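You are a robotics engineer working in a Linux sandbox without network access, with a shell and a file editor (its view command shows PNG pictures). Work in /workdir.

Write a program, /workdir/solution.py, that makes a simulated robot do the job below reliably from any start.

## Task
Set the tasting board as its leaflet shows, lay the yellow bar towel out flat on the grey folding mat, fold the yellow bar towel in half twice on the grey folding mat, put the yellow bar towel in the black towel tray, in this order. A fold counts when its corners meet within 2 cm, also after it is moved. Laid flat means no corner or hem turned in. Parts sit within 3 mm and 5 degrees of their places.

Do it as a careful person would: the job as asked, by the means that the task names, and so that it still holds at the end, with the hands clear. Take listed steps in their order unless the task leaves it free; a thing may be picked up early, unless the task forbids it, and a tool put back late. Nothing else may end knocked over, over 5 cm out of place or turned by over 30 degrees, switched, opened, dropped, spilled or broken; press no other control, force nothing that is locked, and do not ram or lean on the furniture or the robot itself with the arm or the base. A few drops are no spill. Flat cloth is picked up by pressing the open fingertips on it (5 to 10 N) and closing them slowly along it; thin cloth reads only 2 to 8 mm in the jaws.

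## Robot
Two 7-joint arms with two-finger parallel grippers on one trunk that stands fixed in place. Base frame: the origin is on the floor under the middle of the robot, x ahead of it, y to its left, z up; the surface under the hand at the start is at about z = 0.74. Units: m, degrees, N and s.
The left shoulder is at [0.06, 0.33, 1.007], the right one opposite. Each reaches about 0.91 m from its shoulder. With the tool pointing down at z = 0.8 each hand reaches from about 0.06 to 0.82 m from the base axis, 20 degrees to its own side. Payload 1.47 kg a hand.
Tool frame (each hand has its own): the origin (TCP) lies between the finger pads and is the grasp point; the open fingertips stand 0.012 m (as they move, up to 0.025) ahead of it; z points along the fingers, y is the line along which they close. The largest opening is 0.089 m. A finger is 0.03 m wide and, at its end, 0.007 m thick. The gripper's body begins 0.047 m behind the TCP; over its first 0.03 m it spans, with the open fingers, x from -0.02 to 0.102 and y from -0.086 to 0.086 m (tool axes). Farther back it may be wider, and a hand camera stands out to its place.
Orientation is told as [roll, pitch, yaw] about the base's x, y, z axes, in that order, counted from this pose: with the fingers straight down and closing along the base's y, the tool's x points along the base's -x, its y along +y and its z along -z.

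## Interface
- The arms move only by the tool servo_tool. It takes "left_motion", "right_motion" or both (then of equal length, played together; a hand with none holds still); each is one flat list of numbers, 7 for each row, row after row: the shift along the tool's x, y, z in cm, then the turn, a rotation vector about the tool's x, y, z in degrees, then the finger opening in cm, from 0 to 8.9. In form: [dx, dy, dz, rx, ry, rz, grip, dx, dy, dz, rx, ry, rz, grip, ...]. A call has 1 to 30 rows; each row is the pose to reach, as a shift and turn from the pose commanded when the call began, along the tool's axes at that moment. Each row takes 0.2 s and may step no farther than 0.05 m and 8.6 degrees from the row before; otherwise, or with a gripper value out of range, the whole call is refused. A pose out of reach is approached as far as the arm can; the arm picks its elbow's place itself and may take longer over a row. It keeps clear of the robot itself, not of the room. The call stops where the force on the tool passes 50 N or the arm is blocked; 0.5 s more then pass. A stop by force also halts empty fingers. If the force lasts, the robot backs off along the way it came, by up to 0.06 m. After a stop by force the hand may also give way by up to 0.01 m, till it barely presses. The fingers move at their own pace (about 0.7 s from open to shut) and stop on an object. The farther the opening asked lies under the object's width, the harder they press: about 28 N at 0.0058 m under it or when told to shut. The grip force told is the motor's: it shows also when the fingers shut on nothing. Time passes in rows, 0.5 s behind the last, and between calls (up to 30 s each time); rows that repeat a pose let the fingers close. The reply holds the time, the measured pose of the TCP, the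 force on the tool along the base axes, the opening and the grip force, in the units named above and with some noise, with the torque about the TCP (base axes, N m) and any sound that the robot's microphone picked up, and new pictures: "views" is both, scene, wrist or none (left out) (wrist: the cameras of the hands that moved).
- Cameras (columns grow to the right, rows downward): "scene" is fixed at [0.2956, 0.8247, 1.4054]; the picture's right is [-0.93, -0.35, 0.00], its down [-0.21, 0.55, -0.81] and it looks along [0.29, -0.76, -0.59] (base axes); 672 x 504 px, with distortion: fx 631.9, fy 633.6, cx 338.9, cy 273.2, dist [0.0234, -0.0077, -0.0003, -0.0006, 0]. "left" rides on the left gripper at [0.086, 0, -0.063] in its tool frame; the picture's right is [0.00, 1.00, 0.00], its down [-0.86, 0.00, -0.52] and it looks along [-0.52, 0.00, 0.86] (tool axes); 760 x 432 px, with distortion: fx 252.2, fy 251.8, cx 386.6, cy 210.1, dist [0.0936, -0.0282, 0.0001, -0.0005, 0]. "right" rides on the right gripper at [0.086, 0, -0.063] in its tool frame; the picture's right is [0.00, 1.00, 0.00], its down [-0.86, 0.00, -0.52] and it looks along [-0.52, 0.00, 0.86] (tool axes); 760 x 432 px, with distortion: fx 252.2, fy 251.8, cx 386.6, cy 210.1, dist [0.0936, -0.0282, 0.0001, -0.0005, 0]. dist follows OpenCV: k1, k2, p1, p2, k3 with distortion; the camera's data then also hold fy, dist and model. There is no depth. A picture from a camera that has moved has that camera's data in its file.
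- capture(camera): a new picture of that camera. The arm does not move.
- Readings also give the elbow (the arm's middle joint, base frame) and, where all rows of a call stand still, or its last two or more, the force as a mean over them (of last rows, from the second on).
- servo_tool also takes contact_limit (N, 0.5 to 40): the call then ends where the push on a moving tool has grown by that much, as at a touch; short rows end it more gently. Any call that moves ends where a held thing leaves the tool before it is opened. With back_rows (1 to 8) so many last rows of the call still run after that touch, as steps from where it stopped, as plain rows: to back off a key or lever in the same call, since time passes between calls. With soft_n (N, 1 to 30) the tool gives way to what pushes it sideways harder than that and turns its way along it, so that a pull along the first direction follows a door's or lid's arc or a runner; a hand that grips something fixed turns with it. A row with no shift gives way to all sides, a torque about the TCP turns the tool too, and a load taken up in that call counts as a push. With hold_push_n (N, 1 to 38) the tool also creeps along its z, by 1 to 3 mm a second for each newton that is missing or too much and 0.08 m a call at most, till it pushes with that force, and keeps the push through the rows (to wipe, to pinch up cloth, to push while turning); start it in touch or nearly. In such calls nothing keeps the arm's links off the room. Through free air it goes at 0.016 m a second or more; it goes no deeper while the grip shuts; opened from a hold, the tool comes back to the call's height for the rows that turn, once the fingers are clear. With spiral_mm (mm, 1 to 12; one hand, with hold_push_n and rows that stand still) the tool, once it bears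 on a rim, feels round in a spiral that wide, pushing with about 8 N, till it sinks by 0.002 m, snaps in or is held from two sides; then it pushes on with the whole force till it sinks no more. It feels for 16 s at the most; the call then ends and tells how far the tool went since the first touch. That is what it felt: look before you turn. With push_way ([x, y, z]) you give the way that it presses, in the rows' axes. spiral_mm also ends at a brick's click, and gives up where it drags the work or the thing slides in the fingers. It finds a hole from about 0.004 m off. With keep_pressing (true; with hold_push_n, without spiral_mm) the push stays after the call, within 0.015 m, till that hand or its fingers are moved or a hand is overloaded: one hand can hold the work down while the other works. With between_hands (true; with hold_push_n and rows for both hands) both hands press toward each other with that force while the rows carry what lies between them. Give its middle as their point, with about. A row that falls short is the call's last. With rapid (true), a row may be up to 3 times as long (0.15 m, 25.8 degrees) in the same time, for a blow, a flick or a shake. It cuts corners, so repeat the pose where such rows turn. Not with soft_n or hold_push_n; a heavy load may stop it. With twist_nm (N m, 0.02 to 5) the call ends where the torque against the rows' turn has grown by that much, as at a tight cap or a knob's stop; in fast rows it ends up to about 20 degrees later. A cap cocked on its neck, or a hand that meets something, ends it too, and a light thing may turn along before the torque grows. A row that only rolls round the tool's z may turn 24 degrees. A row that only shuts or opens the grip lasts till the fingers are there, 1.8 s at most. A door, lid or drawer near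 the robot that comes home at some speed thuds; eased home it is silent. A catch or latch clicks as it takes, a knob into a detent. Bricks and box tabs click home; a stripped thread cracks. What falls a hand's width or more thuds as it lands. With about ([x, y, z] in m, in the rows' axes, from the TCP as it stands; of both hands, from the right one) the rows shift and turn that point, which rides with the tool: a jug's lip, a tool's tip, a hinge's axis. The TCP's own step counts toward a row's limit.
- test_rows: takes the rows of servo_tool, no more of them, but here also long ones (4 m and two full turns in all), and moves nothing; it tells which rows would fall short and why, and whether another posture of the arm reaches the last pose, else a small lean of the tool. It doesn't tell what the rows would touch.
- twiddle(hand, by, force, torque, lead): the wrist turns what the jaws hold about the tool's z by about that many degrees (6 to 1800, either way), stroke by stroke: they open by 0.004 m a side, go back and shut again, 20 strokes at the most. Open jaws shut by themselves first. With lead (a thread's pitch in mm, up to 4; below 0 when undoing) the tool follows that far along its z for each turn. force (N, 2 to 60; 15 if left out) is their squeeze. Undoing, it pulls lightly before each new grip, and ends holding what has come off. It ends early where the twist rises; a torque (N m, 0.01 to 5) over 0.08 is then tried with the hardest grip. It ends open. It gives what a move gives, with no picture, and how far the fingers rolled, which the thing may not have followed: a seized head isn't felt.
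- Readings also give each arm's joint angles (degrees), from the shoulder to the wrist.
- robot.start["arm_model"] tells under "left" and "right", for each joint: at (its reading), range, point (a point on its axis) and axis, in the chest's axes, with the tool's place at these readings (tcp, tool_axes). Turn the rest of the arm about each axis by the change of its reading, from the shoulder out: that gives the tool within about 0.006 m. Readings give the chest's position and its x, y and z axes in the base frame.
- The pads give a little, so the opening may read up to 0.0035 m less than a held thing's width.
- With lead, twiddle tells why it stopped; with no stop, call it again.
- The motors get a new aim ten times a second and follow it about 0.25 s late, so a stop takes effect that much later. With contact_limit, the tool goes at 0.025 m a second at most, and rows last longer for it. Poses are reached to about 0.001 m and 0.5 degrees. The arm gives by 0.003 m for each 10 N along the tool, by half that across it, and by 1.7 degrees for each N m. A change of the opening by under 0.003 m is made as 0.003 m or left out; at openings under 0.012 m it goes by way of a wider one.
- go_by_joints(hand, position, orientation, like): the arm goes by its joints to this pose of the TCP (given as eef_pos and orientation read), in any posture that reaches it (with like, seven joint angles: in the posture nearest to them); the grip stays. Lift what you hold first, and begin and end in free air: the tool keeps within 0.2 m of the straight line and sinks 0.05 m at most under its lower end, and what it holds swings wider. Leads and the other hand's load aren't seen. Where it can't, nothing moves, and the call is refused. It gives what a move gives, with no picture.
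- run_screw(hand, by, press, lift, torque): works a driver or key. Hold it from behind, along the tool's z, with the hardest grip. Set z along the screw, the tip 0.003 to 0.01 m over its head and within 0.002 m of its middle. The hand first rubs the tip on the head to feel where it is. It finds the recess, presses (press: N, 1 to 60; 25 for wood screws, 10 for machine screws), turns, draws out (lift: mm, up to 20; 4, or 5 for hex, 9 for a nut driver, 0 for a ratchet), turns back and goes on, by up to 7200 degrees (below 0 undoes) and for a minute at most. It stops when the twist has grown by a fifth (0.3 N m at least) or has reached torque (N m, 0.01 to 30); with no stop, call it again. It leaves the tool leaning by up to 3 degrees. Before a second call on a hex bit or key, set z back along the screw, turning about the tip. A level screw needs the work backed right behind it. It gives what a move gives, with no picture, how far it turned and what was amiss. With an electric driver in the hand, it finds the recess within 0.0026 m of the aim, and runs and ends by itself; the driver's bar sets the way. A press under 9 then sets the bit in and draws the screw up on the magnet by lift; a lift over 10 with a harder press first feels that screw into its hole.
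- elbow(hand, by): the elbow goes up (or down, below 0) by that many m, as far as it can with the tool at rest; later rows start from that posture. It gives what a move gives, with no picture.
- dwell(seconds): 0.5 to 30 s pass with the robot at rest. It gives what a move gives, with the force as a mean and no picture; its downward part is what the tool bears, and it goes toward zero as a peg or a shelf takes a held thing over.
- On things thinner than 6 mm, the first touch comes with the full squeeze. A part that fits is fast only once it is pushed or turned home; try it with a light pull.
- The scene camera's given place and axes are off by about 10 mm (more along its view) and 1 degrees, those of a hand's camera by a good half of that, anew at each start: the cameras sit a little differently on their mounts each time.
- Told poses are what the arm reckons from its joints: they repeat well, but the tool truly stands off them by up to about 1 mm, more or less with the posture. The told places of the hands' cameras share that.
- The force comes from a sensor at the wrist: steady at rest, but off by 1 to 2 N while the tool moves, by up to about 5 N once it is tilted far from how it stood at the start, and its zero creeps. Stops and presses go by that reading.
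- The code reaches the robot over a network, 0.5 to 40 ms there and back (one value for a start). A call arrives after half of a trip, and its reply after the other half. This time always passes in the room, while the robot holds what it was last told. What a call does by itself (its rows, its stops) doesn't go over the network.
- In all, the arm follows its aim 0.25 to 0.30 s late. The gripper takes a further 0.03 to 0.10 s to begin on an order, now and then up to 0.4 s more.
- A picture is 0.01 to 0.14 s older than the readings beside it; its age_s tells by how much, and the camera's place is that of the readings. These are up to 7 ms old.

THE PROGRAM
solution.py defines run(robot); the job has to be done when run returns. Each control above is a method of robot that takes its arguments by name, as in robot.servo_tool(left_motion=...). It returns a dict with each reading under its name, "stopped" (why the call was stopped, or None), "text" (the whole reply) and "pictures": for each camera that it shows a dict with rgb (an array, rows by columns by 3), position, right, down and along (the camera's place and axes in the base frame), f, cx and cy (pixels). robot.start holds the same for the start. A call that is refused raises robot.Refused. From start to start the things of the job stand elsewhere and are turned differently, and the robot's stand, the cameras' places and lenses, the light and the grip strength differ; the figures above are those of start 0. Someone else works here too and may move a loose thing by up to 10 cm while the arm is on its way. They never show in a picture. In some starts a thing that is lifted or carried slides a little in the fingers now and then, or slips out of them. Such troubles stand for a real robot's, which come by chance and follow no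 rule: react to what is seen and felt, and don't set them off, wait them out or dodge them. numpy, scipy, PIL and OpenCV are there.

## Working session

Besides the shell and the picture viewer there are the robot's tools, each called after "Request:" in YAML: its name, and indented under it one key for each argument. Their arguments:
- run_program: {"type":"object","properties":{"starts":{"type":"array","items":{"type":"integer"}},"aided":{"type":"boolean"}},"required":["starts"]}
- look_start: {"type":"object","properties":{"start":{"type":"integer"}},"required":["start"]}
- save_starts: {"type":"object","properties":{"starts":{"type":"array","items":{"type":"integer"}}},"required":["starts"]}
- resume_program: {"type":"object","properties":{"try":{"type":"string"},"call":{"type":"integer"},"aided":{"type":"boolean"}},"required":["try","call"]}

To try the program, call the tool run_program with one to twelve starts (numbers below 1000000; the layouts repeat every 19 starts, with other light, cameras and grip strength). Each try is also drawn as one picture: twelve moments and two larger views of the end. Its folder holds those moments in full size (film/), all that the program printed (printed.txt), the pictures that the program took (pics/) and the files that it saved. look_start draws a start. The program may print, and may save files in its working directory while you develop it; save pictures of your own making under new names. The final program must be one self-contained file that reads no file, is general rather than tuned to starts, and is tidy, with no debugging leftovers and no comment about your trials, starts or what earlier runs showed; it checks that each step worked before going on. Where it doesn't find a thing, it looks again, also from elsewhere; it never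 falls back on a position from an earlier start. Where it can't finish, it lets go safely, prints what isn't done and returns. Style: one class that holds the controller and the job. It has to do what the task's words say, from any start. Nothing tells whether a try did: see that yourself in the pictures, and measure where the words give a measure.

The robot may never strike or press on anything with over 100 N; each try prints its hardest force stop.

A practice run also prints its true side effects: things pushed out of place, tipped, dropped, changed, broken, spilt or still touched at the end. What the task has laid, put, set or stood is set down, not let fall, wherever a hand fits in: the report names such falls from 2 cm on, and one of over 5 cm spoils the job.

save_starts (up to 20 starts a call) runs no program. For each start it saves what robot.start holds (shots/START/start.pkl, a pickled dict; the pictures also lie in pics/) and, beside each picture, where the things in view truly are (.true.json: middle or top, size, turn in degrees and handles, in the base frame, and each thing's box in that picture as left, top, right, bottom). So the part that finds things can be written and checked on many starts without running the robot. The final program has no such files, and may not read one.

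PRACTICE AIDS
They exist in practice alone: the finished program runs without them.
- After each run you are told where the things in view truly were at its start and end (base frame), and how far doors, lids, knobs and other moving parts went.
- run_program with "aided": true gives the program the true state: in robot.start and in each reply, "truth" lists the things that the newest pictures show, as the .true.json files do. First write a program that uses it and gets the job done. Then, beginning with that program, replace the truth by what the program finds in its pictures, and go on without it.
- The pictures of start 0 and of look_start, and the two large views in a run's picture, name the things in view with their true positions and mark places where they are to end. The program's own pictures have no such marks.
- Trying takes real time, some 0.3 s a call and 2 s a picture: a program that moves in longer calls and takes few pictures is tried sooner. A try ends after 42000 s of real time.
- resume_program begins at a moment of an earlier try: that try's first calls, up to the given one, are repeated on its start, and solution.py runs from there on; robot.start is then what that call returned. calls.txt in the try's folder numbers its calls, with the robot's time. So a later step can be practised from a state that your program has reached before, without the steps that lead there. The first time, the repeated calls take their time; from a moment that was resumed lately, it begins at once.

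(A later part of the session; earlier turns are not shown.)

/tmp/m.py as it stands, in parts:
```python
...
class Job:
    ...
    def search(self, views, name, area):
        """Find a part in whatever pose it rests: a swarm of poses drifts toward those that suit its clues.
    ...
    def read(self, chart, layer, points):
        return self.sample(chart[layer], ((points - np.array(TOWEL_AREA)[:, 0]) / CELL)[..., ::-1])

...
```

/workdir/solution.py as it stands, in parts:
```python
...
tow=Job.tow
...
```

Request:
run_program:
  starts: [424,425,426,427,428,429,430,431,432,433,434,435]
  aided: true

```text
start 424: the program ran to its end; ended at 408 s after 196 calls; force stops 0; side effects: none; picture: runs/117_start424/film.png
truly, at the start (base frame, m): tasting board middle [0.515, 0.138, 0.752], turned -86.0 degrees; orange tasting cup middle [0.405, 0.16, 0.766], turned 90.0 degrees; orange name sign middle [0.317, 0.201, 0.78], turned 88.0 degrees; green tasting cup middle [0.399, 0.271, 0.766], turned 36.0 degrees; green name sign middle [0.315, 0.119, 0.78], turned -28.0 degrees; purple tasting cup middle [0.337, 0.366, 0.766], turned 32.0 degrees; purple name sign middle [0.382, 0.072, 0.78], turned 135.0 degrees; cocoa shaker middle [0.328, 0.055, 0.769], turned 174.0 degrees; yellow bar towel middle [0.711, -0.095, 0.744], its own corners [[0.67, 0.093, 0.741], [0.736, -0.049, 0.743], [0.727, -0.177, 0.743], [0.666, 0.026, 0.742]], 44% lying open; grey folding mat top [0.47, -0.2, 0.74], turned 90.0 degrees; black towel tray inside top [0.72, 0.255, 0.744], turned 90.0 degrees; black towel tray middle [0.72, 0.255, 0.752], turned -90.0 degrees; leaflet middle [0.984, 0.2, 0.873], turned -90.0 degrees
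truly, at the end (base frame, m): tasting board middle [0.515, 0.138, 0.752], turned -86.0 degrees; orange tasting cup middle [0.405, 0.16, 0.766], turned 90.0 degrees; orange name sign middle [0.317, 0.201, 0.78], turned 88.0 degrees; green tasting cup middle [0.399, 0.271, 0.766], turned 36.0 degrees; green name sign middle [0.315, 0.119, 0.78], turned -28.0 degrees; purple tasting cup middle [0.337, 0.366, 0.766], turned 32.0 degrees; purple name sign middle [0.382, 0.072, 0.78], turned 135.0 degrees; cocoa shaker middle [0.328, 0.055, 0.769], turned 174.0 degrees; yellow bar towel middle [0.713, 0.263, 0.749], its own corners [[0.792, 0.348, 0.748], [0.791, 0.344, 0.748], [0.795, 0.351, 0.745], [0.795, 0.337, 0.745]], 27% lying open; grey folding mat top [0.47, -0.2, 0.74], turned 90.0 degrees; black towel tray inside top [0.72, 0.255, 0.744], turned 90.0 degrees; black towel tray middle [0.72, 0.255, 0.752], turned -90.0 degrees; orange t-shirt middle [0.46, -0.605, 0.749], its own corners (two of the hem, then the upper outer ends) [[0.488, -0.589, 0.748], [0.566, -0.511, 0.755], [0.54, -0.829, 0.741], [0.561, -0.538, 0.748]], the middle of its top edge [0.584, -0.574, 0.742], 46% lying open

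start 425: the program ran to its end; ended at 569 s after 271 calls; force stops 0; side effects: none; picture: runs/117_start425/film.png
truly, at the start (base frame, m): tasting board middle [0.421, 0.279, 0.752], turned -91.0 degrees; orange tasting cup middle [0.309, 0.239, 0.766], turned 108.0 degrees; orange name sign middle [0.333, 0.335, 0.78], turned -93.0 degrees; green tasting cup middle [0.313, 0.411, 0.766], turned 69.0 degrees; green name sign middle [0.232, 0.25, 0.78], turned 50.0 degrees; purple tasting cup middle [0.257, 0.324, 0.766], turned 100.0 degrees; purple name sign middle [0.232, 0.141, 0.78], turned 171.0 degrees; cocoa shaker middle [0.306, 0.132, 0.769], turned -51.0 degrees; yellow bar towel middle [0.601, -0.068, 0.744], its own corners [[0.566, 0.121, 0.741], [0.628, -0.02, 0.743], [0.617, -0.151, 0.744], [0.56, 0.055, 0.742]], 44% lying open; grey folding mat top [0.37, -0.15, 0.74], turned 90.0 degrees; black towel tray inside top [0.62, 0.305, 0.744], turned 90.0 degrees; black towel tray middle [0.62, 0.305, 0.752], turned -90.0 degrees
truly, at the end (base frame, m): tasting board middle [0.421, 0.279, 0.752], turned -91.0 degrees; orange tasting cup middle [0.309, 0.239, 0.766], turned 108.0 degrees; orange name sign middle [0.333, 0.335, 0.78], turned -93.0 degrees; green tasting cup middle [0.313, 0.411, 0.766], turned 69.0 degrees; green name sign middle [0.232, 0.25, 0.78], turned 50.0 degrees; purple tasting cup middle [0.257, 0.324, 0.766], turned 100.0 degrees; purple name sign middle [0.232, 0.141, 0.78], turned 171.0 degrees; cocoa shaker middle [0.306, 0.132, 0.769], turned -51.0 degrees; yellow bar towel middle [0.623, 0.303, 0.752], its own corners [[0.67, 0.418, 0.75], [0.672, 0.409, 0.756], [0.678, 0.256, 0.752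], [0.67, 0.424, 0.752]], 26% lying open; grey folding mat top [0.37, -0.15, 0.74], turned 90.0 degrees; black towel tray inside top [0.62, 0.305, 0.744], turned 90.0 degrees; orange t-shirt middle [0.36, -0.555, 0.749], its own corners (two of the hem, then the upper outer ends) [[0.388, -0.539, 0.748], [0.466, -0.461, 0.755], [0.44, -0.779, 0.741], [0.461, -0.488, 0.748]], the middle of its top edge [0.484, -0.524, 0.742], 46% lying open; black towel tray middle [0.62, 0.305, 0.752], turned -90.0 degrees; leaflet middle [0.876, 0.248, 0.873], turned -92.0 degrees

start 426: the program ran to its end; ended at 521 s after 244 calls; force stops 0; side effects: none; picture: runs/117_start426/film.png
truly, at the start (base frame, m): tasting board middle [0.465, 0.11, 0.752], turned 91.0 degrees; orange tasting cup middle [0.345, 0.154, 0.766], turned 91.0 degrees; orange name sign middle [0.254, 0.303, 0.78], turned 66.0 degrees; green tasting cup middle [0.35, 0.36, 0.766], turned 62.0 degrees; green name sign middle [0.287, 0.183, 0.78], turned -108.0 degrees; purple tasting cup middle [0.352, 0.242, 0.766], turned 69.0 degrees; purple name sign middle [0.3, 0.071, 0.78], turned -131.0 degrees; cocoa shaker middle [0.363, 0.087, 0.769], turned 92.0 degrees; yellow bar towel middle [0.706, -0.099, 0.744], its own corners [[0.659, 0.087, 0.741], [0.73, -0.049, 0.743], [0.726, -0.18, 0.743], [0.657, 0.02, 0.742]], 44% lying open; grey folding mat top [0.42, -0.2, 0.74], turned 90.0 degrees; black towel tray inside top [0.67, 0.255, 0.744], turned 90.0 degrees; black towel tray middle [0.67, 0.255, 0.752], turned -90.0 degrees
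truly, at the end (base frame, m): tasting board middle [0.469, 0.154, 0.752], turned 87.0 degrees; orange tasting cup middle [0.345, 0.154, 0.766], turned 91.0 degrees; orange name sign middle [0.254, 0.303, 0.78], turned 66.0 degrees; green tasting cup middle [0.35, 0.36, 0.766], turned 62.0 degrees; green name sign middle [0.287, 0.183, 0.78], turned -108.0 degrees; purple tasting cup middle [0.352, 0.242, 0.766], turned 69.0 degrees; purple name sign middle [0.3, 0.071, 0.78], turned -131.0 degrees; cocoa shaker middle [0.363, 0.087, 0.769], turned 92.0 degrees; yellow bar towel middle [0.673, 0.285, 0.75], its own corners [[0.743, 0.383, 0.753], [0.74, 0.38, 0.752], [0.739, 0.38, 0.746], [0.738, 0.376, 0.745]], 26% lying open; grey folding mat top [0.42, -0.2, 0.74], turned 90.0 degrees; black towel tray inside top [0.67, 0.255, 0.744], turned 90.0 degrees; orange t-shirt middle [0.41, -0.605, 0.749], its own corners (two of the hem, then the upper outer ends) [[0.438, -0.589, 0.748], [0.516, -0.511, 0.755], [0.49, -0.829, 0.741], [0.511, -0.538, 0.748]], the middle of its top edge [0.534, -0.574, 0.742], 46% lying open; black towel tray middle [0.67, 0.255, 0.752], turned -90.0 degrees

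start 427: the program ran to its end; ended at 443 s after 214 calls; force stops 0; side effects: none; picture: runs/117_start427/film.png
truly, at the start (base frame, m): tasting board middle [0.518, 0.248, 0.752], turned -92.0 degrees; orange tasting cup middle [0.353, 0.201, 0.766], turned -138.0 degrees; orange name sign middle [0.346, 0.299, 0.78], turned -169.0 degrees; green tasting cup middle [0.313, 0.466, 0.766], turned -25.0 degrees; green name sign middle [0.413, 0.378, 0.78], turned 6.0 degrees; purple tasting cup middle [0.333, 0.362, 0.766], turned 90.0 degrees; purple name sign middle [0.432, 0.468, 0.78], turned -89.0 degrees; cocoa shaker middle [0.423, 0.198, 0.769], turned 157.0 degrees; yellow bar towel middle [0.701, -0.027, 0.744], its own corners [[0.671, 0.163, 0.741], [0.722, 0.019, 0.743], [0.711, -0.111, 0.744], [0.661, 0.096, 0.742]], 44% lying open; grey folding mat top [0.47, -0.1, 0.74], turned 90.0 degrees; black towel tray inside top [0.72, 0.355, 0.744], turned 90.0 degrees; black towel tray middle [0.72, 0.355, 0.752], turned -90.0 degrees
truly, at the end (base frame, m): tasting board middle [0.518, 0.248, 0.752], turned -92.0 degrees; orange tasting cup middle [0.353, 0.201, 0.766], turned -138.0 degrees; orange name sign middle [0.346, 0.299, 0.78], turned -169.0 degrees; green tasting cup middle [0.313, 0.466, 0.766], turned -25.0 degrees; green name sign middle [0.413, 0.378, 0.78], turned 6.0 degrees; purple tasting cup middle [0.333, 0.362, 0.766], turned 90.0 degrees; purple name sign middle [0.432, 0.468, 0.78], turned -89.0 degrees; cocoa shaker middle [0.423, 0.198, 0.769], turned 157.0 degrees; yellow bar towel middle [0.72, 0.357, 0.749], its own corners [[0.787, 0.455, 0.755], [0.786, 0.451, 0.754], [0.787, 0.449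, 0.745], [0.789, 0.444, 0.745]], 26% lying open; grey folding mat top [0.47, -0.1, 0.74], turned 90.0 degrees; black towel tray inside top [0.72, 0.355, 0.744], turned 90.0 degrees; orange t-shirt middle [0.46, -0.505, 0.749], its own corners (two of the hem, then the upper outer ends) [[0.488, -0.49, 0.748], [0.566, -0.411, 0.755], [0.54, -0.73, 0.741], [0.561, -0.438, 0.748]], the middle of its top edge [0.584, -0.475, 0.742], 46% lying open; black towel tray middle [0.72, 0.355, 0.752], turned -90.0 degrees

start 428: the program ran to its end; ended at 455 s after 215 calls; force stops 0; side effects: none; picture: runs/117_start428/film.png
truly, at the start (base frame, m): tasting board middle [0.486, 0.294, 0.752], turned -89.0 degrees; orange tasting cup middle [0.341, 0.262, 0.766], turned 4.0 degrees; orange name sign middle [0.287, 0.499, 0.78], turned -151.0 degrees; green tasting cup middle [0.387, 0.455, 0.766], turned 87.0 degrees; green name sign middle [0.279, 0.342, 0.78], turned -30.0 degrees; purple tasting cup middle [0.381, 0.349, 0.766], turned 175.0 degrees; purple name sign middle [0.312, 0.405, 0.78], turned -96.0 degrees; cocoa shaker middle [0.355, 0.18, 0.769], turned -150.0 degrees; yellow bar towel middle [0.679, -0.006, 0.745], its own corners [[0.632, 0.18, 0.741], [0.7, 0.043, 0.743], [0.699, -0.085, 0.743], [0.629, 0.113, 0.742]], 43% lying open; grey folding mat top [0.42, -0.1, 0.74], turned 90.0 degrees; black towel tray inside top [0.67, 0.355, 0.744], turned 90.0 degrees; black towel tray middle [0.67, 0.355, 0.752], turned -90.0 degrees; valve rod middle [0.6, 0.8, 0.781], turned -90.0 degrees; short post middle [0.525, 0.825, 0.779], turned 90.0 degrees
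truly, at the end (base frame, m): tasting board middle [0.486, 0.294, 0.752], turned -89.0 degrees; orange tasting cup middle [0.341, 0.262, 0.766], turned 4.0 degrees; orange name sign middle [0.287, 0.499, 0.78], turned -151.0 degrees; green tasting cup middle [0.387, 0.455, 0.766], turned 87.0 degrees; green name sign middle [0.279, 0.342, 0.78], turned -30.0 degrees; purple tasting cup middle [0.381, 0.349, 0.766], turned 175.0 degrees; purple name sign middle [0.312, 0.405, 0.78], turned -96.0 degrees; cocoa shaker middle [0.355, 0.18, 0.769], turned -150.0 degrees; yellow bar towel middle [0.668, 0.37, 0.75], its own corners [[0.739, 0.454, 0.767], [0.742, 0.449, 0.75], [0.745, 0.46, 0.746], [0.745, 0.456, 0.745]], 26% lying open; grey folding mat top [0.42, -0.1, 0.74], turned 90.0 degrees; black towel tray inside top [0.67, 0.355, 0.744], turned 90.0 degrees; orange t-shirt middle [0.41, -0.505, 0.749], its own corners (two of the hem, then the upper outer ends) [[0.438, -0.489, 0.748], [0.516, -0.411, 0.755], [0.49, -0.729, 0.741], [0.511, -0.438, 0.748]], the middle of its top edge [0.534, -0.474, 0.742], 46% lying open; black towel tray middle [0.67, 0.355, 0.752], turned -90.0 degrees

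start 429: the program ran to its end; ended at 454 s after 209 calls; force stops 0; side effects: none; picture: runs/117_start429/film.png
truly, at the start (base frame, m): tasting board middle [0.471, 0.188, 0.752], turned 88.0 degrees; orange tasting cup middle [0.364, 0.15, 0.766], turned 101.0 degrees; orange name sign middle [0.449, 0.388, 0.78], turned -35.0 degrees; green tasting cup middle [0.309, 0.344, 0.766], turned -4.0 degrees; green name sign middle [0.372, 0.064, 0.78], turned 63.0 degrees; purple tasting cup middle [0.343, 0.27, 0.766], turned 88.0 degrees; purple name sign middle [0.296, 0.179, 0.78], turned 118.0 degrees; cocoa shaker middle [0.313, 0.058, 0.769], turned -15.0 degrees; yellow bar towel middle [0.706, -0.1, 0.744], its own corners [[0.659, 0.087, 0.741], [0.73, -0.05, 0.743], [0.726, -0.181, 0.743], [0.657, 0.02, 0.742]], 44% lying open; grey folding mat top [0.42, -0.2, 0.74], turned 90.0 degrees; black towel tray inside top [0.67, 0.255, 0.744], turned 90.0 degrees; black towel tray middle [0.67, 0.255, 0.752], turned -90.0 degrees
truly, at the end (base frame, m): tasting board middle [0.471, 0.188, 0.752], turned 88.0 degrees; orange tasting cup middle [0.364, 0.15, 0.766], turned 101.0 degrees; orange name sign middle [0.449, 0.388, 0.78], turned -35.0 degrees; green tasting cup middle [0.309, 0.344, 0.766], turned -4.0 degrees; green name sign middle [0.372, 0.064, 0.78], turned 63.0 degrees; purple tasting cup middle [0.343, 0.27, 0.766], turned 88.0 degrees; purple name sign middle [0.296, 0.179, 0.78], turned 118.0 degrees; cocoa shaker middle [0.313, 0.058, 0.769], turned -15.0 degrees; yellow bar towel middle [0.673, 0.259, 0.749], its own corners [[0.741, 0.357, 0.755], [0.737, 0.353, 0.754], [0.741, 0.35, 0.746], [0.742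, 0.347, 0.745]], 27% lying open; grey folding mat top [0.42, -0.2, 0.74], turned 90.0 degrees; black towel tray inside top [0.67, 0.255, 0.744], turned 90.0 degrees; orange t-shirt middle [0.41, -0.605, 0.749], its own corners (two of the hem, then the upper outer ends) [[0.438, -0.59, 0.748], [0.516, -0.511, 0.755], [0.49, -0.83, 0.741], [0.511, -0.538, 0.748]], the middle of its top edge [0.534, -0.575, 0.742], 46% lying open; black towel tray middle [0.67, 0.255, 0.752], turned -90.0 degrees

start 430: the program ran to its end; ended at 433 s after 199 calls; force stops 0; side effects: none; picture: runs/117_start430/film.png
truly, at the start (base frame, m): tasting board middle [0.417, 0.297, 0.752], turned -92.0 degrees; orange tasting cup middle [0.38, 0.105, 0.766], turned 64.0 degrees; orange name sign middle [0.212, 0.338, 0.78], turned 77.0 degrees; green tasting cup middle [0.287, 0.378, 0.766], turned 44.0 degrees; green name sign middle [0.229, 0.111, 0.78], turned 90.0 degrees; purple tasting cup middle [0.227, 0.197, 0.766], turned 23.0 degrees; purple name sign middle [0.309, 0.3, 0.78], turned -16.0 degrees; cocoa shaker middle [0.291, 0.116, 0.769], turned -162.0 degrees; yellow bar towel middle [0.608, -0.062, 0.744], its own corners [[0.593, 0.13, 0.741], [0.637, -0.019, 0.743], [0.611, -0.149, 0.744], [0.579, 0.064, 0.742]], 44% lying open; grey folding mat top [0.37, -0.15, 0.74], turned 90.0 degrees; black towel tray inside top [0.62, 0.305, 0.744], turned 90.0 degrees; black towel tray middle [0.62, 0.305, 0.752], turned -90.0 degrees
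truly, at the end (base frame, m): tasting board middle [0.417, 0.297, 0.752], turned -92.0 degrees; orange tasting cup middle [0.38, 0.105, 0.766], turned 64.0 degrees; orange name sign middle [0.212, 0.338, 0.78], turned 77.0 degrees; green tasting cup middle [0.287, 0.378, 0.766], turned 44.0 degrees; green name sign middle [0.225, 0.125, 0.78], turned 80.0 degrees; purple tasting cup middle [0.227, 0.197, 0.766], turned 23.0 degrees; purple name sign middle [0.309, 0.3, 0.78], turned -16.0 degrees; cocoa shaker middle [0.291, 0.116, 0.769], turned -162.0 degrees; yellow bar towel middle [0.627, 0.326, 0.75], its own corners [[0.691, 0.418, 0.764], [0.689, 0.416, 0.762], [0.688, 0.426, 0.747], [0.685, 0.424, 0.745]], 25% lying open; grey folding mat top [0.37, -0.15, 0.74], turned 90.0 degrees; black towel tray inside top [0.62, 0.305, 0.744], turned 90.0 degrees; orange t-shirt middle [0.36, -0.555, 0.749], its own corners (two of the hem, then the upper outer ends) [[0.388, -0.54, 0.748], [0.466, -0.461, 0.755], [0.44, -0.78, 0.741], [0.461, -0.488, 0.748]], the middle of its top edge [0.484, -0.525, 0.742], 46% lying open; black towel tray middle [0.62, 0.305, 0.752], turned -90.0 degrees

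start 431: the program ran to its end; ended at 407 s after 192 calls; force stops 0; side effects: none; picture: runs/117_start431/film.png
truly, at the start (base frame, m): tasting board middle [0.476, 0.223, 0.752], turned -79.0 degrees; orange tasting cup middle [0.277, 0.144, 0.766], turned -23.0 degrees; orange name sign middle [0.292, 0.4, 0.78], turned -146.0 degrees; green tasting cup middle [0.369, 0.414, 0.766], turned 51.0 degrees; green name sign middle [0.306, 0.223, 0.78], turned 56.0 degrees; purple tasting cup middle [0.354, 0.3, 0.766], turned 95.0 degrees; purple name sign middle [0.352, 0.133, 0.78], turned -29.0 degrees; cocoa shaker middle [0.522, 0.398, 0.769], turned -54.0 degrees; yellow bar towel middle [0.67, -0.105, 0.744], its own corners [[0.625, 0.082, 0.741], [0.694, -0.058, 0.743], [0.687, -0.19, 0.743], [0.621, 0.015, 0.742]], 44% lying open; grey folding mat top [0.42, -0.15, 0.74], turned 90.0 degrees; black towel tray inside top [0.67, 0.305, 0.744], turned 90.0 degrees; black towel tray middle [0.67, 0.305, 0.752], turned -90.0 degrees
truly, at the end (base frame, m): tasting board middle [0.476, 0.223, 0.752], turned -79.0 degrees; orange tasting cup middle [0.277, 0.144, 0.766], turned -23.0 degrees; orange name sign middle [0.292, 0.4, 0.78], turned -146.0 degrees; green tasting cup middle [0.369, 0.414, 0.766], turned 51.0 degrees; green name sign middle [0.306, 0.223, 0.78], turned 56.0 degrees; purple tasting cup middle [0.354, 0.3, 0.766], turned 95.0 degrees; purple name sign middle [0.352, 0.133, 0.78], turned -29.0 degrees; cocoa shaker middle [0.522, 0.398, 0.769], turned -54.0 degrees; yellow bar towel middle [0.669, 0.32, 0.75], its own corners [[0.739, 0.41, 0.758], [0.736, 0.41, 0.749], [0.74, 0.412, 0.746], [0.741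, 0.406, 0.745]], 26% lying open; grey folding mat top [0.42, -0.15, 0.74], turned 90.0 degrees; black towel tray inside top [0.67, 0.305, 0.744], turned 90.0 degrees; orange t-shirt middle [0.41, -0.555, 0.749], its own corners (two of the hem, then the upper outer ends) [[0.438, -0.539, 0.748], [0.516, -0.461, 0.755], [0.49, -0.779, 0.741], [0.511, -0.488, 0.748]], the middle of its top edge [0.534, -0.524, 0.742], 46% lying open; black towel tray middle [0.67, 0.305, 0.752], turned -90.0 degrees

start 432: the program ran to its end; ended at 423 s after 201 calls; force stops 0; side effects: none; picture: runs/117_start432/film.png
truly, at the start (base frame, m): tasting board middle [0.489, 0.162, 0.752], turned -85.0 degrees; orange tasting cup middle [0.283, 0.397, 0.766], turned -84.0 degrees; orange name sign middle [0.321, 0.263, 0.78], turned 1.0 degrees; green tasting cup middle [0.29, 0.081, 0.766], turned 174.0 degrees; green name sign middle [0.362, 0.133, 0.78], turned 158.0 degrees; purple tasting cup middle [0.359, 0.21, 0.766], turned 85.0 degrees; purple name sign middle [0.273, 0.32, 0.78], turned -104.0 degrees; cocoa shaker middle [0.353, 0.076, 0.769], turned -56.0 degrees; yellow bar towel middle [0.676, -0.088, 0.744], its own corners [[0.638, 0.101, 0.741], [0.703, -0.044, 0.743], [0.692, -0.173, 0.743], [0.632, 0.033, 0.742]], 44% lying open; grey folding mat top [0.42, -0.2, 0.74], turned 90.0 degrees; black towel tray inside top [0.67, 0.255, 0.744], turned 90.0 degrees; black towel tray middle [0.67, 0.255, 0.752], turned -90.0 degrees
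truly, at the end (base frame, m): tasting board middle [0.489, 0.162, 0.752], turned -85.0 degrees; orange tasting cup middle [0.283, 0.397, 0.766], turned -84.0 degrees; orange name sign middle [0.321, 0.263, 0.78], turned 1.0 degrees; green tasting cup middle [0.29, 0.081, 0.766], turned 174.0 degrees; green name sign middle [0.362, 0.133, 0.78], turned 158.0 degrees; purple tasting cup middle [0.359, 0.21, 0.766], turned 85.0 degrees; purple name sign middle [0.273, 0.32, 0.78], turned -104.0 degrees; cocoa shaker middle [0.353, 0.076, 0.769], turned -56.0 degrees; yellow bar towel middle [0.676, 0.254, 0.749], its own corners [[0.751, 0.349, 0.754], [0.749, 0.343, 0.747], [0.757, 0.345, 0.745], [0.77, 0.269, 0.746]], 29% lying open; grey folding mat top [0.42, -0.2, 0.74], turned 90.0 degrees; black towel tray inside top [0.674, 0.256, 0.744], turned 89.0 degrees; orange t-shirt middle [0.41, -0.605, 0.749], its own corners (two of the hem, then the upper outer ends) [[0.438, -0.589, 0.748], [0.516, -0.511, 0.755], [0.49, -0.829, 0.741], [0.511, -0.538, 0.748]], the middle of its top edge [0.534, -0.574, 0.742], 46% lying open; black towel tray middle [0.674, 0.256, 0.752], turned -91.0 degrees

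start 433: the program ran to its end; ended at 472 s after 223 calls; force stops 0; side effects: none; picture: runs/117_start433/film.png
truly, at the start (base frame, m): tasting board middle [0.427, 0.114, 0.752], turned 83.0 degrees; orange tasting cup middle [0.428, 0.308, 0.766], turned -7.0 degrees; orange name sign middle [0.234, 0.349, 0.78], turned -15.0 degrees; green tasting cup middle [0.41, 0.382, 0.766], turned -86.0 degrees; green name sign middle [0.223, 0.194, 0.78], turned -130.0 degrees; purple tasting cup middle [0.265, 0.286, 0.766], turned 77.0 degrees; purple name sign middle [0.267, 0.117, 0.78], turned 54.0 degrees; cocoa shaker middle [0.35, 0.406, 0.769], turned -18.0 degrees; yellow bar towel middle [0.656, -0.049, 0.744], its own corners [[0.609, 0.137, 0.741], [0.68, 0.001, 0.743], [0.676, -0.13, 0.743], [0.607, 0.07, 0.742]], 44% lying open; grey folding mat top [0.37, -0.15, 0.74], turned 90.0 degrees; black towel tray inside top [0.62, 0.305, 0.744], turned 90.0 degrees; black towel tray middle [0.62, 0.305, 0.752], turned -90.0 degrees
truly, at the end (base frame, m): tasting board middle [0.437, 0.159, 0.752], turned 79.0 degrees; orange tasting cup middle [0.429, 0.313, 0.766], turned -8.0 degrees; orange name sign middle [0.234, 0.349, 0.78], turned -15.0 degrees; green tasting cup middle [0.41, 0.382, 0.766], turned -86.0 degrees; green name sign middle [0.223, 0.194, 0.78], turned -130.0 degrees; purple tasting cup middle [0.265, 0.286, 0.766], turned 77.0 degrees; purple name sign middle [0.267, 0.117, 0.78], turned 54.0 degrees; cocoa shaker middle [0.35, 0.406, 0.769], turned -18.0 degrees; yellow bar towel middle [0.623, 0.294, 0.751], its own corners [[0.691, 0.398, 0.748], [0.691, 0.382, 0.75], [0.69, 0.393, 0.745], [0.695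, 0.343, 0.746]], 26% lying open; grey folding mat top [0.37, -0.15, 0.74], turned 90.0 degrees; black towel tray inside top [0.62, 0.305, 0.744], turned 90.0 degrees; orange t-shirt middle [0.36, -0.555, 0.749], its own corners (two of the hem, then the upper outer ends) [[0.388, -0.539, 0.748], [0.466, -0.461, 0.755], [0.44, -0.779, 0.741], [0.461, -0.488, 0.748]], the middle of its top edge [0.484, -0.524, 0.742], 46% lying open; black towel tray middle [0.62, 0.305, 0.752], turned -90.0 degrees

start 434: the program ran to its end; ended at 433 s after 201 calls; force stops 0; side effects: none; picture: runs/117_start434/film.png
truly, at the start (base frame, m): tasting board middle [0.489, 0.273, 0.752], turned 92.0 degrees; orange tasting cup middle [0.264, 0.115, 0.766], turned -138.0 degrees; orange name sign middle [0.507, 0.086, 0.78], turned 172.0 degrees; green tasting cup middle [0.373, 0.264, 0.766], turned 33.0 degrees; green name sign middle [0.357, 0.387, 0.78], turned -99.0 degrees; purple tasting cup middle [0.281, 0.226, 0.766], turned -60.0 degrees; purple name sign middle [0.292, 0.314, 0.78], turned -128.0 degrees; cocoa shaker middle [0.372, 0.192, 0.769], turned 0.0 degrees; yellow bar towel middle [0.667, -0.129, 0.744], its own corners [[0.613, 0.055, 0.741], [0.685, -0.08, 0.743], [0.687, -0.212, 0.743], [0.612, -0.012, 0.742]], 44% lying open; grey folding mat top [0.42, -0.2, 0.74], turned 90.0 degrees; black towel tray inside top [0.67, 0.255, 0.744], turned 90.0 degrees; black towel tray middle [0.67, 0.255, 0.752], turned -90.0 degrees
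truly, at the end (base frame, m): tasting board middle [0.489, 0.273, 0.752], turned 92.0 degrees; orange tasting cup middle [0.264, 0.115, 0.766], turned -138.0 degrees; orange name sign middle [0.507, 0.086, 0.78], turned 172.0 degrees; green tasting cup middle [0.373, 0.264, 0.766], turned 33.0 degrees; green name sign middle [0.357, 0.387, 0.78], turned -99.0 degrees; purple tasting cup middle [0.281, 0.226, 0.766], turned -60.0 degrees; purple name sign middle [0.292, 0.314, 0.78], turned -128.0 degrees; cocoa shaker middle [0.372, 0.192, 0.769], turned 0.0 degrees; yellow bar towel middle [0.675, 0.256, 0.75], its own corners [[0.74, 0.364, 0.751], [0.743, 0.347, 0.745], [0.736, 0.359, 0.75], [0.758, 0.262, 0.777]], 31% lying open; grey folding mat top [0.42, -0.2, 0.74], turned 90.0 degrees; black towel tray inside top [0.67, 0.255, 0.744], turned 90.0 degrees; orange t-shirt middle [0.41, -0.605, 0.749], its own corners (two of the hem, then the upper outer ends) [[0.438, -0.589, 0.748], [0.516, -0.511, 0.755], [0.49, -0.829, 0.741], [0.511, -0.538, 0.748]], the middle of its top edge [0.534, -0.574, 0.742], 46% lying open; black towel tray middle [0.67, 0.255, 0.752], turned -90.0 degrees; leaflet middle [0.925, 0.198, 0.873], turned -89.0 degrees

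start 435: the program ran to its end; ended at 423 s after 201 calls; force stops 0; side effects: none; picture: runs/117_start435/film.png
truly, at the start (base frame, m): tasting board middle [0.494, 0.201, 0.752], turned -89.0 degrees; orange tasting cup middle [0.373, 0.084, 0.766], turned 74.0 degrees; orange name sign middle [0.268, 0.414, 0.78], turned 145.0 degrees; green tasting cup middle [0.394, 0.315, 0.766], turned 169.0 degrees; green name sign middle [0.389, 0.175, 0.78], turned 34.0 degrees; purple tasting cup middle [0.263, 0.284, 0.766], turned -74.0 degrees; purple name sign middle [0.354, 0.251, 0.78], turned 23.0 degrees; cocoa shaker middle [0.277, 0.12, 0.769], turned 57.0 degrees; yellow bar towel middle [0.683, -0.092, 0.744], its own corners [[0.646, 0.097, 0.741], [0.71, -0.046, 0.743], [0.698, -0.177, 0.743], [0.64, 0.03, 0.742]], 43% lying open; grey folding mat top [0.42, -0.2, 0.74], turned 90.0 degrees; black towel tray inside top [0.67, 0.255, 0.744], turned 90.0 degrees; black towel tray middle [0.67, 0.255, 0.752], turned -90.0 degrees; valve rod middle [0.6, 0.7, 0.781], turned -90.0 degrees; leaflet middle [0.934, 0.2, 0.873], turned -90.0 degrees
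truly, at the end (base frame, m): tasting board middle [0.494, 0.201, 0.752], turned -89.0 degrees; orange tasting cup middle [0.373, 0.084, 0.766], turned 74.0 degrees; orange name sign middle [0.268, 0.414, 0.78], turned 145.0 degrees; green tasting cup middle [0.394, 0.315, 0.766], turned 169.0 degrees; green name sign middle [0.389, 0.175, 0.78], turned 34.0 degrees; purple tasting cup middle [0.263, 0.284, 0.766], turned -74.0 degrees; purple name sign middle [0.354, 0.251, 0.78], turned 23.0 degrees; cocoa shaker middle [0.277, 0.12, 0.769], turned 57.0 degrees; yellow bar towel middle [0.667, 0.257, 0.75], its own corners [[0.74, 0.361, 0.746], [0.741, 0.349, 0.745], [0.739, 0.344, 0.746], [0.739, 0.335, 0.745]], 26% lying open; grey folding mat top [0.42, -0.2, 0.74], turned 90.0 degrees; black towel tray inside top [0.67, 0.255, 0.744], turned 90.0 degrees; orange t-shirt middle [0.41, -0.605, 0.749], its own corners (two of the hem, then the upper outer ends) [[0.438, -0.589, 0.748], [0.516, -0.511, 0.755], [0.49, -0.829, 0.741], [0.511, -0.538, 0.748]], the middle of its top edge [0.534, -0.574, 0.742], 46% lying open; black towel tray middle [0.67, 0.255, 0.752], turned -90.0 degrees
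```

```bash
cd /workdir; cat > tmp/st2.py <<'E'
import sys,re,glob
for d in sorted(glob.glob('/workdir/runs/'+sys.argv[1]+'*')):
    L=open(d+'/log.txt').read().split('\n'); out=[]; tow=[]
    for l in L:
        l=re.sub(r'(\.\d)\d+',r'\1',re.sub(r'\s+',' ',l.split(' F [')[0])).replace('[ ','[')
        if l.startswith('V'): print('==',d[-3:],l)
        elif ' S tow' in l: tow.append('%s/%s'%(l.split('max ')[1].split()[0],l.split(' w ')[1].split()[0]))
        elif ' S ' in l: print('   ',l.split(' S ')[1].split(' w ')[0])
        elif ' hems ' in l: print('    hems',l.split('] ')[1])
        elif 'towed' in l: print('    tow',*tow); tow=[]
        elif re.search('mishap|PRINT|Error|!!|board moved',l): print('   ',l[:120])
E
python tmp/st2.py 117
```

```text
== 424 V 0.0 0.0
    folded [490 -116 745] al [-1 -3 2 2] lat [0 -1 0 0] z [7 5 4 3] max 5
    hems 92.7 5.0 -0.5 6.5 4.7
    tow 8/4.4 8/4.4 13/3.9 21/3.9 30/3.9 41/3.9 43/3.9 33/3.9 21/3.9 18/3.9 17/3.9
    end [793 345 746] al [3 -1 6 -8] lat [1 2 -2 -2] z [8 8 5 5] max 13
== 425 V 0.0 0.0
    folded [487 -40 749] al [3 -14 8 4] lat [4 -5 4 -3] z [9 14 1 13] max 27
    hems 93.2 6.5 -0.5 4.0 3.6
    tow 22/2.9 31/2.0 33/2.0 44/1.6 60/1.6 95/1.6 155/1.6 163/1.6 165/1.6
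    end [672 377 752] al [41 32 -121 47] lat [2 0 -6 2] z [10 16 12 12] max 168
== 426 V 0.0 0.0
    folded [490 -102 747] al [3 -3 1 1] lat [0 0 0 1] z [11 10 6 1] max 10
    hems 92.3 5.0 -0.6 9.6 9.2
     t457 mishap not all layers of the towel are caught
    hems 90.0 5.0 -0.3 6.7 6.5
    tow 44/6.5 44/6.5 46/6.5 45/6.5 46/6.5 48/6.5 46/6.5 44/6.5 50/6.5 53/6.5
    end [740 380 749] al [3 0 0 -4] lat [-3 0 1 2] z [13 12 6 5] max 11
== 427 V 0.0 0.0
    folded [488 -9 748] al [1 -2 0 0] lat [1 2 -1 -3] z [12 10 8 1] max 11
    hems 92.2 6.5 -0.4 6.1 3.5
    tow 24/3.2 19/2.9 23/2.9 28/2.9 29/2.9 29/2.9 29/2.9 30/2.9 27/2.9 22/2.9
    end [787 450 750] al [5 1 -1 -6] lat [0 1 0 -2] z [15 14 5 5] max 15
== 428 V 0.0 0.0
    folded [487 1 751] al [4 -10 3 2] lat [-1 8 -2 -4] z [26 5 11 1] max 26
    hems 93.3 5.0 -1.5 7.0 7.0
    tow 51/6.6 53/6.6 50/6.6 49/6.6 46/6.2 48/6.2 54/6.2 55/6.2 58/6.2
    end [743 455 752] al [-1 -6 5 1] lat [4 1 -2 -2] z [27 10 6 5] max 22
== 429 V 0.0 0.0
    folded [489 -97 748] al [2 -1 -1 -1] lat [0 4 -2 -3] z [14 9 6 1] max 13
    hems 91.5 6.5 -1.3 4.0 3.2
    tow 26/3.2 23/3.2 27/2.9 29/2.9 26/2.9 28/2.9 28/2.9 30/2.9 23/2.9
    end [740 352 750] al [5 1 -2 -5] lat [-1 3 -1 -2] z [15 14 6 5] max 14
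== 430 V 0.0 0.0
    folded [488 -48 750] al [-1 -5 2 4] lat [0 2 -1 0] z [16 14 9 1] max 15
    hems 92.4 5.0 -0.1 7.7 7.7
    tow 31/7.7 33/7.3 32/7.3 32/7.3 32/7.3 32/7.3 33/7.3 31/7.3 33/7.3
    end [688 421 755] al [-3 -5 5 3] lat [-3 -1 0 3] z [24 22 7 5] max 20
== 431 V 0.0 0.0
    folded [485 -49 748] al [0 -7 5 3] lat [-1 10 -4 -6] z [19 4 6 2] max 19
    hems 92.6 6.5 -1.3 7.6 7.6
    tow 40/7.1 46/6.9 48/6.9 49/6.9 49/6.9 50/6.9 53/6.9 55/6.9 52/6.9 47/7.1
    end [739 410 750] al [1 1 3 -3] lat [0 3 -1 -2] z [18 9 6 5] max 13
== 432 V 0.0 0.0
    folded [490 -95 747] al [0 -4 2 1] lat [2 -1 -1 -1] z [12 9 8 1] max 11
    hems 93.5 5.0 -0.9 4.0 4.0
    tow 54/4.0 48/4.0 53/4.0 59/4.0 77/4.0 88/4.0 68/4.0 74/4.0 76/4.0 76/4.0
    end [757 326 748] al [22 17 18 -57] lat [6 8 0 -13] z [14 7 5 6] max 82
== 433 V 0.0 0.0
    folded [488 -92 750] al [-4 -5 4 6] lat [-1 1 0 -1] z [19 8 8 7] max 15
    hems 94.3 6.5 -1.0 4.6 3.2
    tow 23/2.4 22/2.4 22/2.4 21/2.4 21/2.4 21/2.4 40/2.4 56/2.4 57/2.4 57/2.4
    end [692 379 747] al [19 3 14 -36] lat [1 1 2 -3] z [8 10 5 6] max 55
== 434 V 0.0 0.0
    folded [490 -93 746] al [2 -7 2 4] lat [2 -3 1 0] z [8 6 7 1] max 12
    hems 91.1 5.0 -0.2 4.3 4.3
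    tow 54/4.3 60/4.3 66/4.3 74/4.3 97/4.3 112/4.3 94/4.3 79/4.3 84/4.3
    end [744 333 756] al [31 14 26 -71] lat [4 1 8 -14] z [11 5 10 37] max 106
== 435 V 0.0 0.0
    folded [489 -99 745] al [2 1 -1 -3] lat [0 0 -2 0] z [14 3 2 1] max 13
    hems 94.0 6.5 -0.5 5.9 3.7
    tow 23/3.1 30/3.1 35/3.1 38/3.1 37/3.1 40/3.1 41/3.1 39/3.1 35/3.1 34/3.1
    end [740 347 746] al [14 2 -3 -12] lat [0 -1 1 1] z [6 5 6 5] max 26
```

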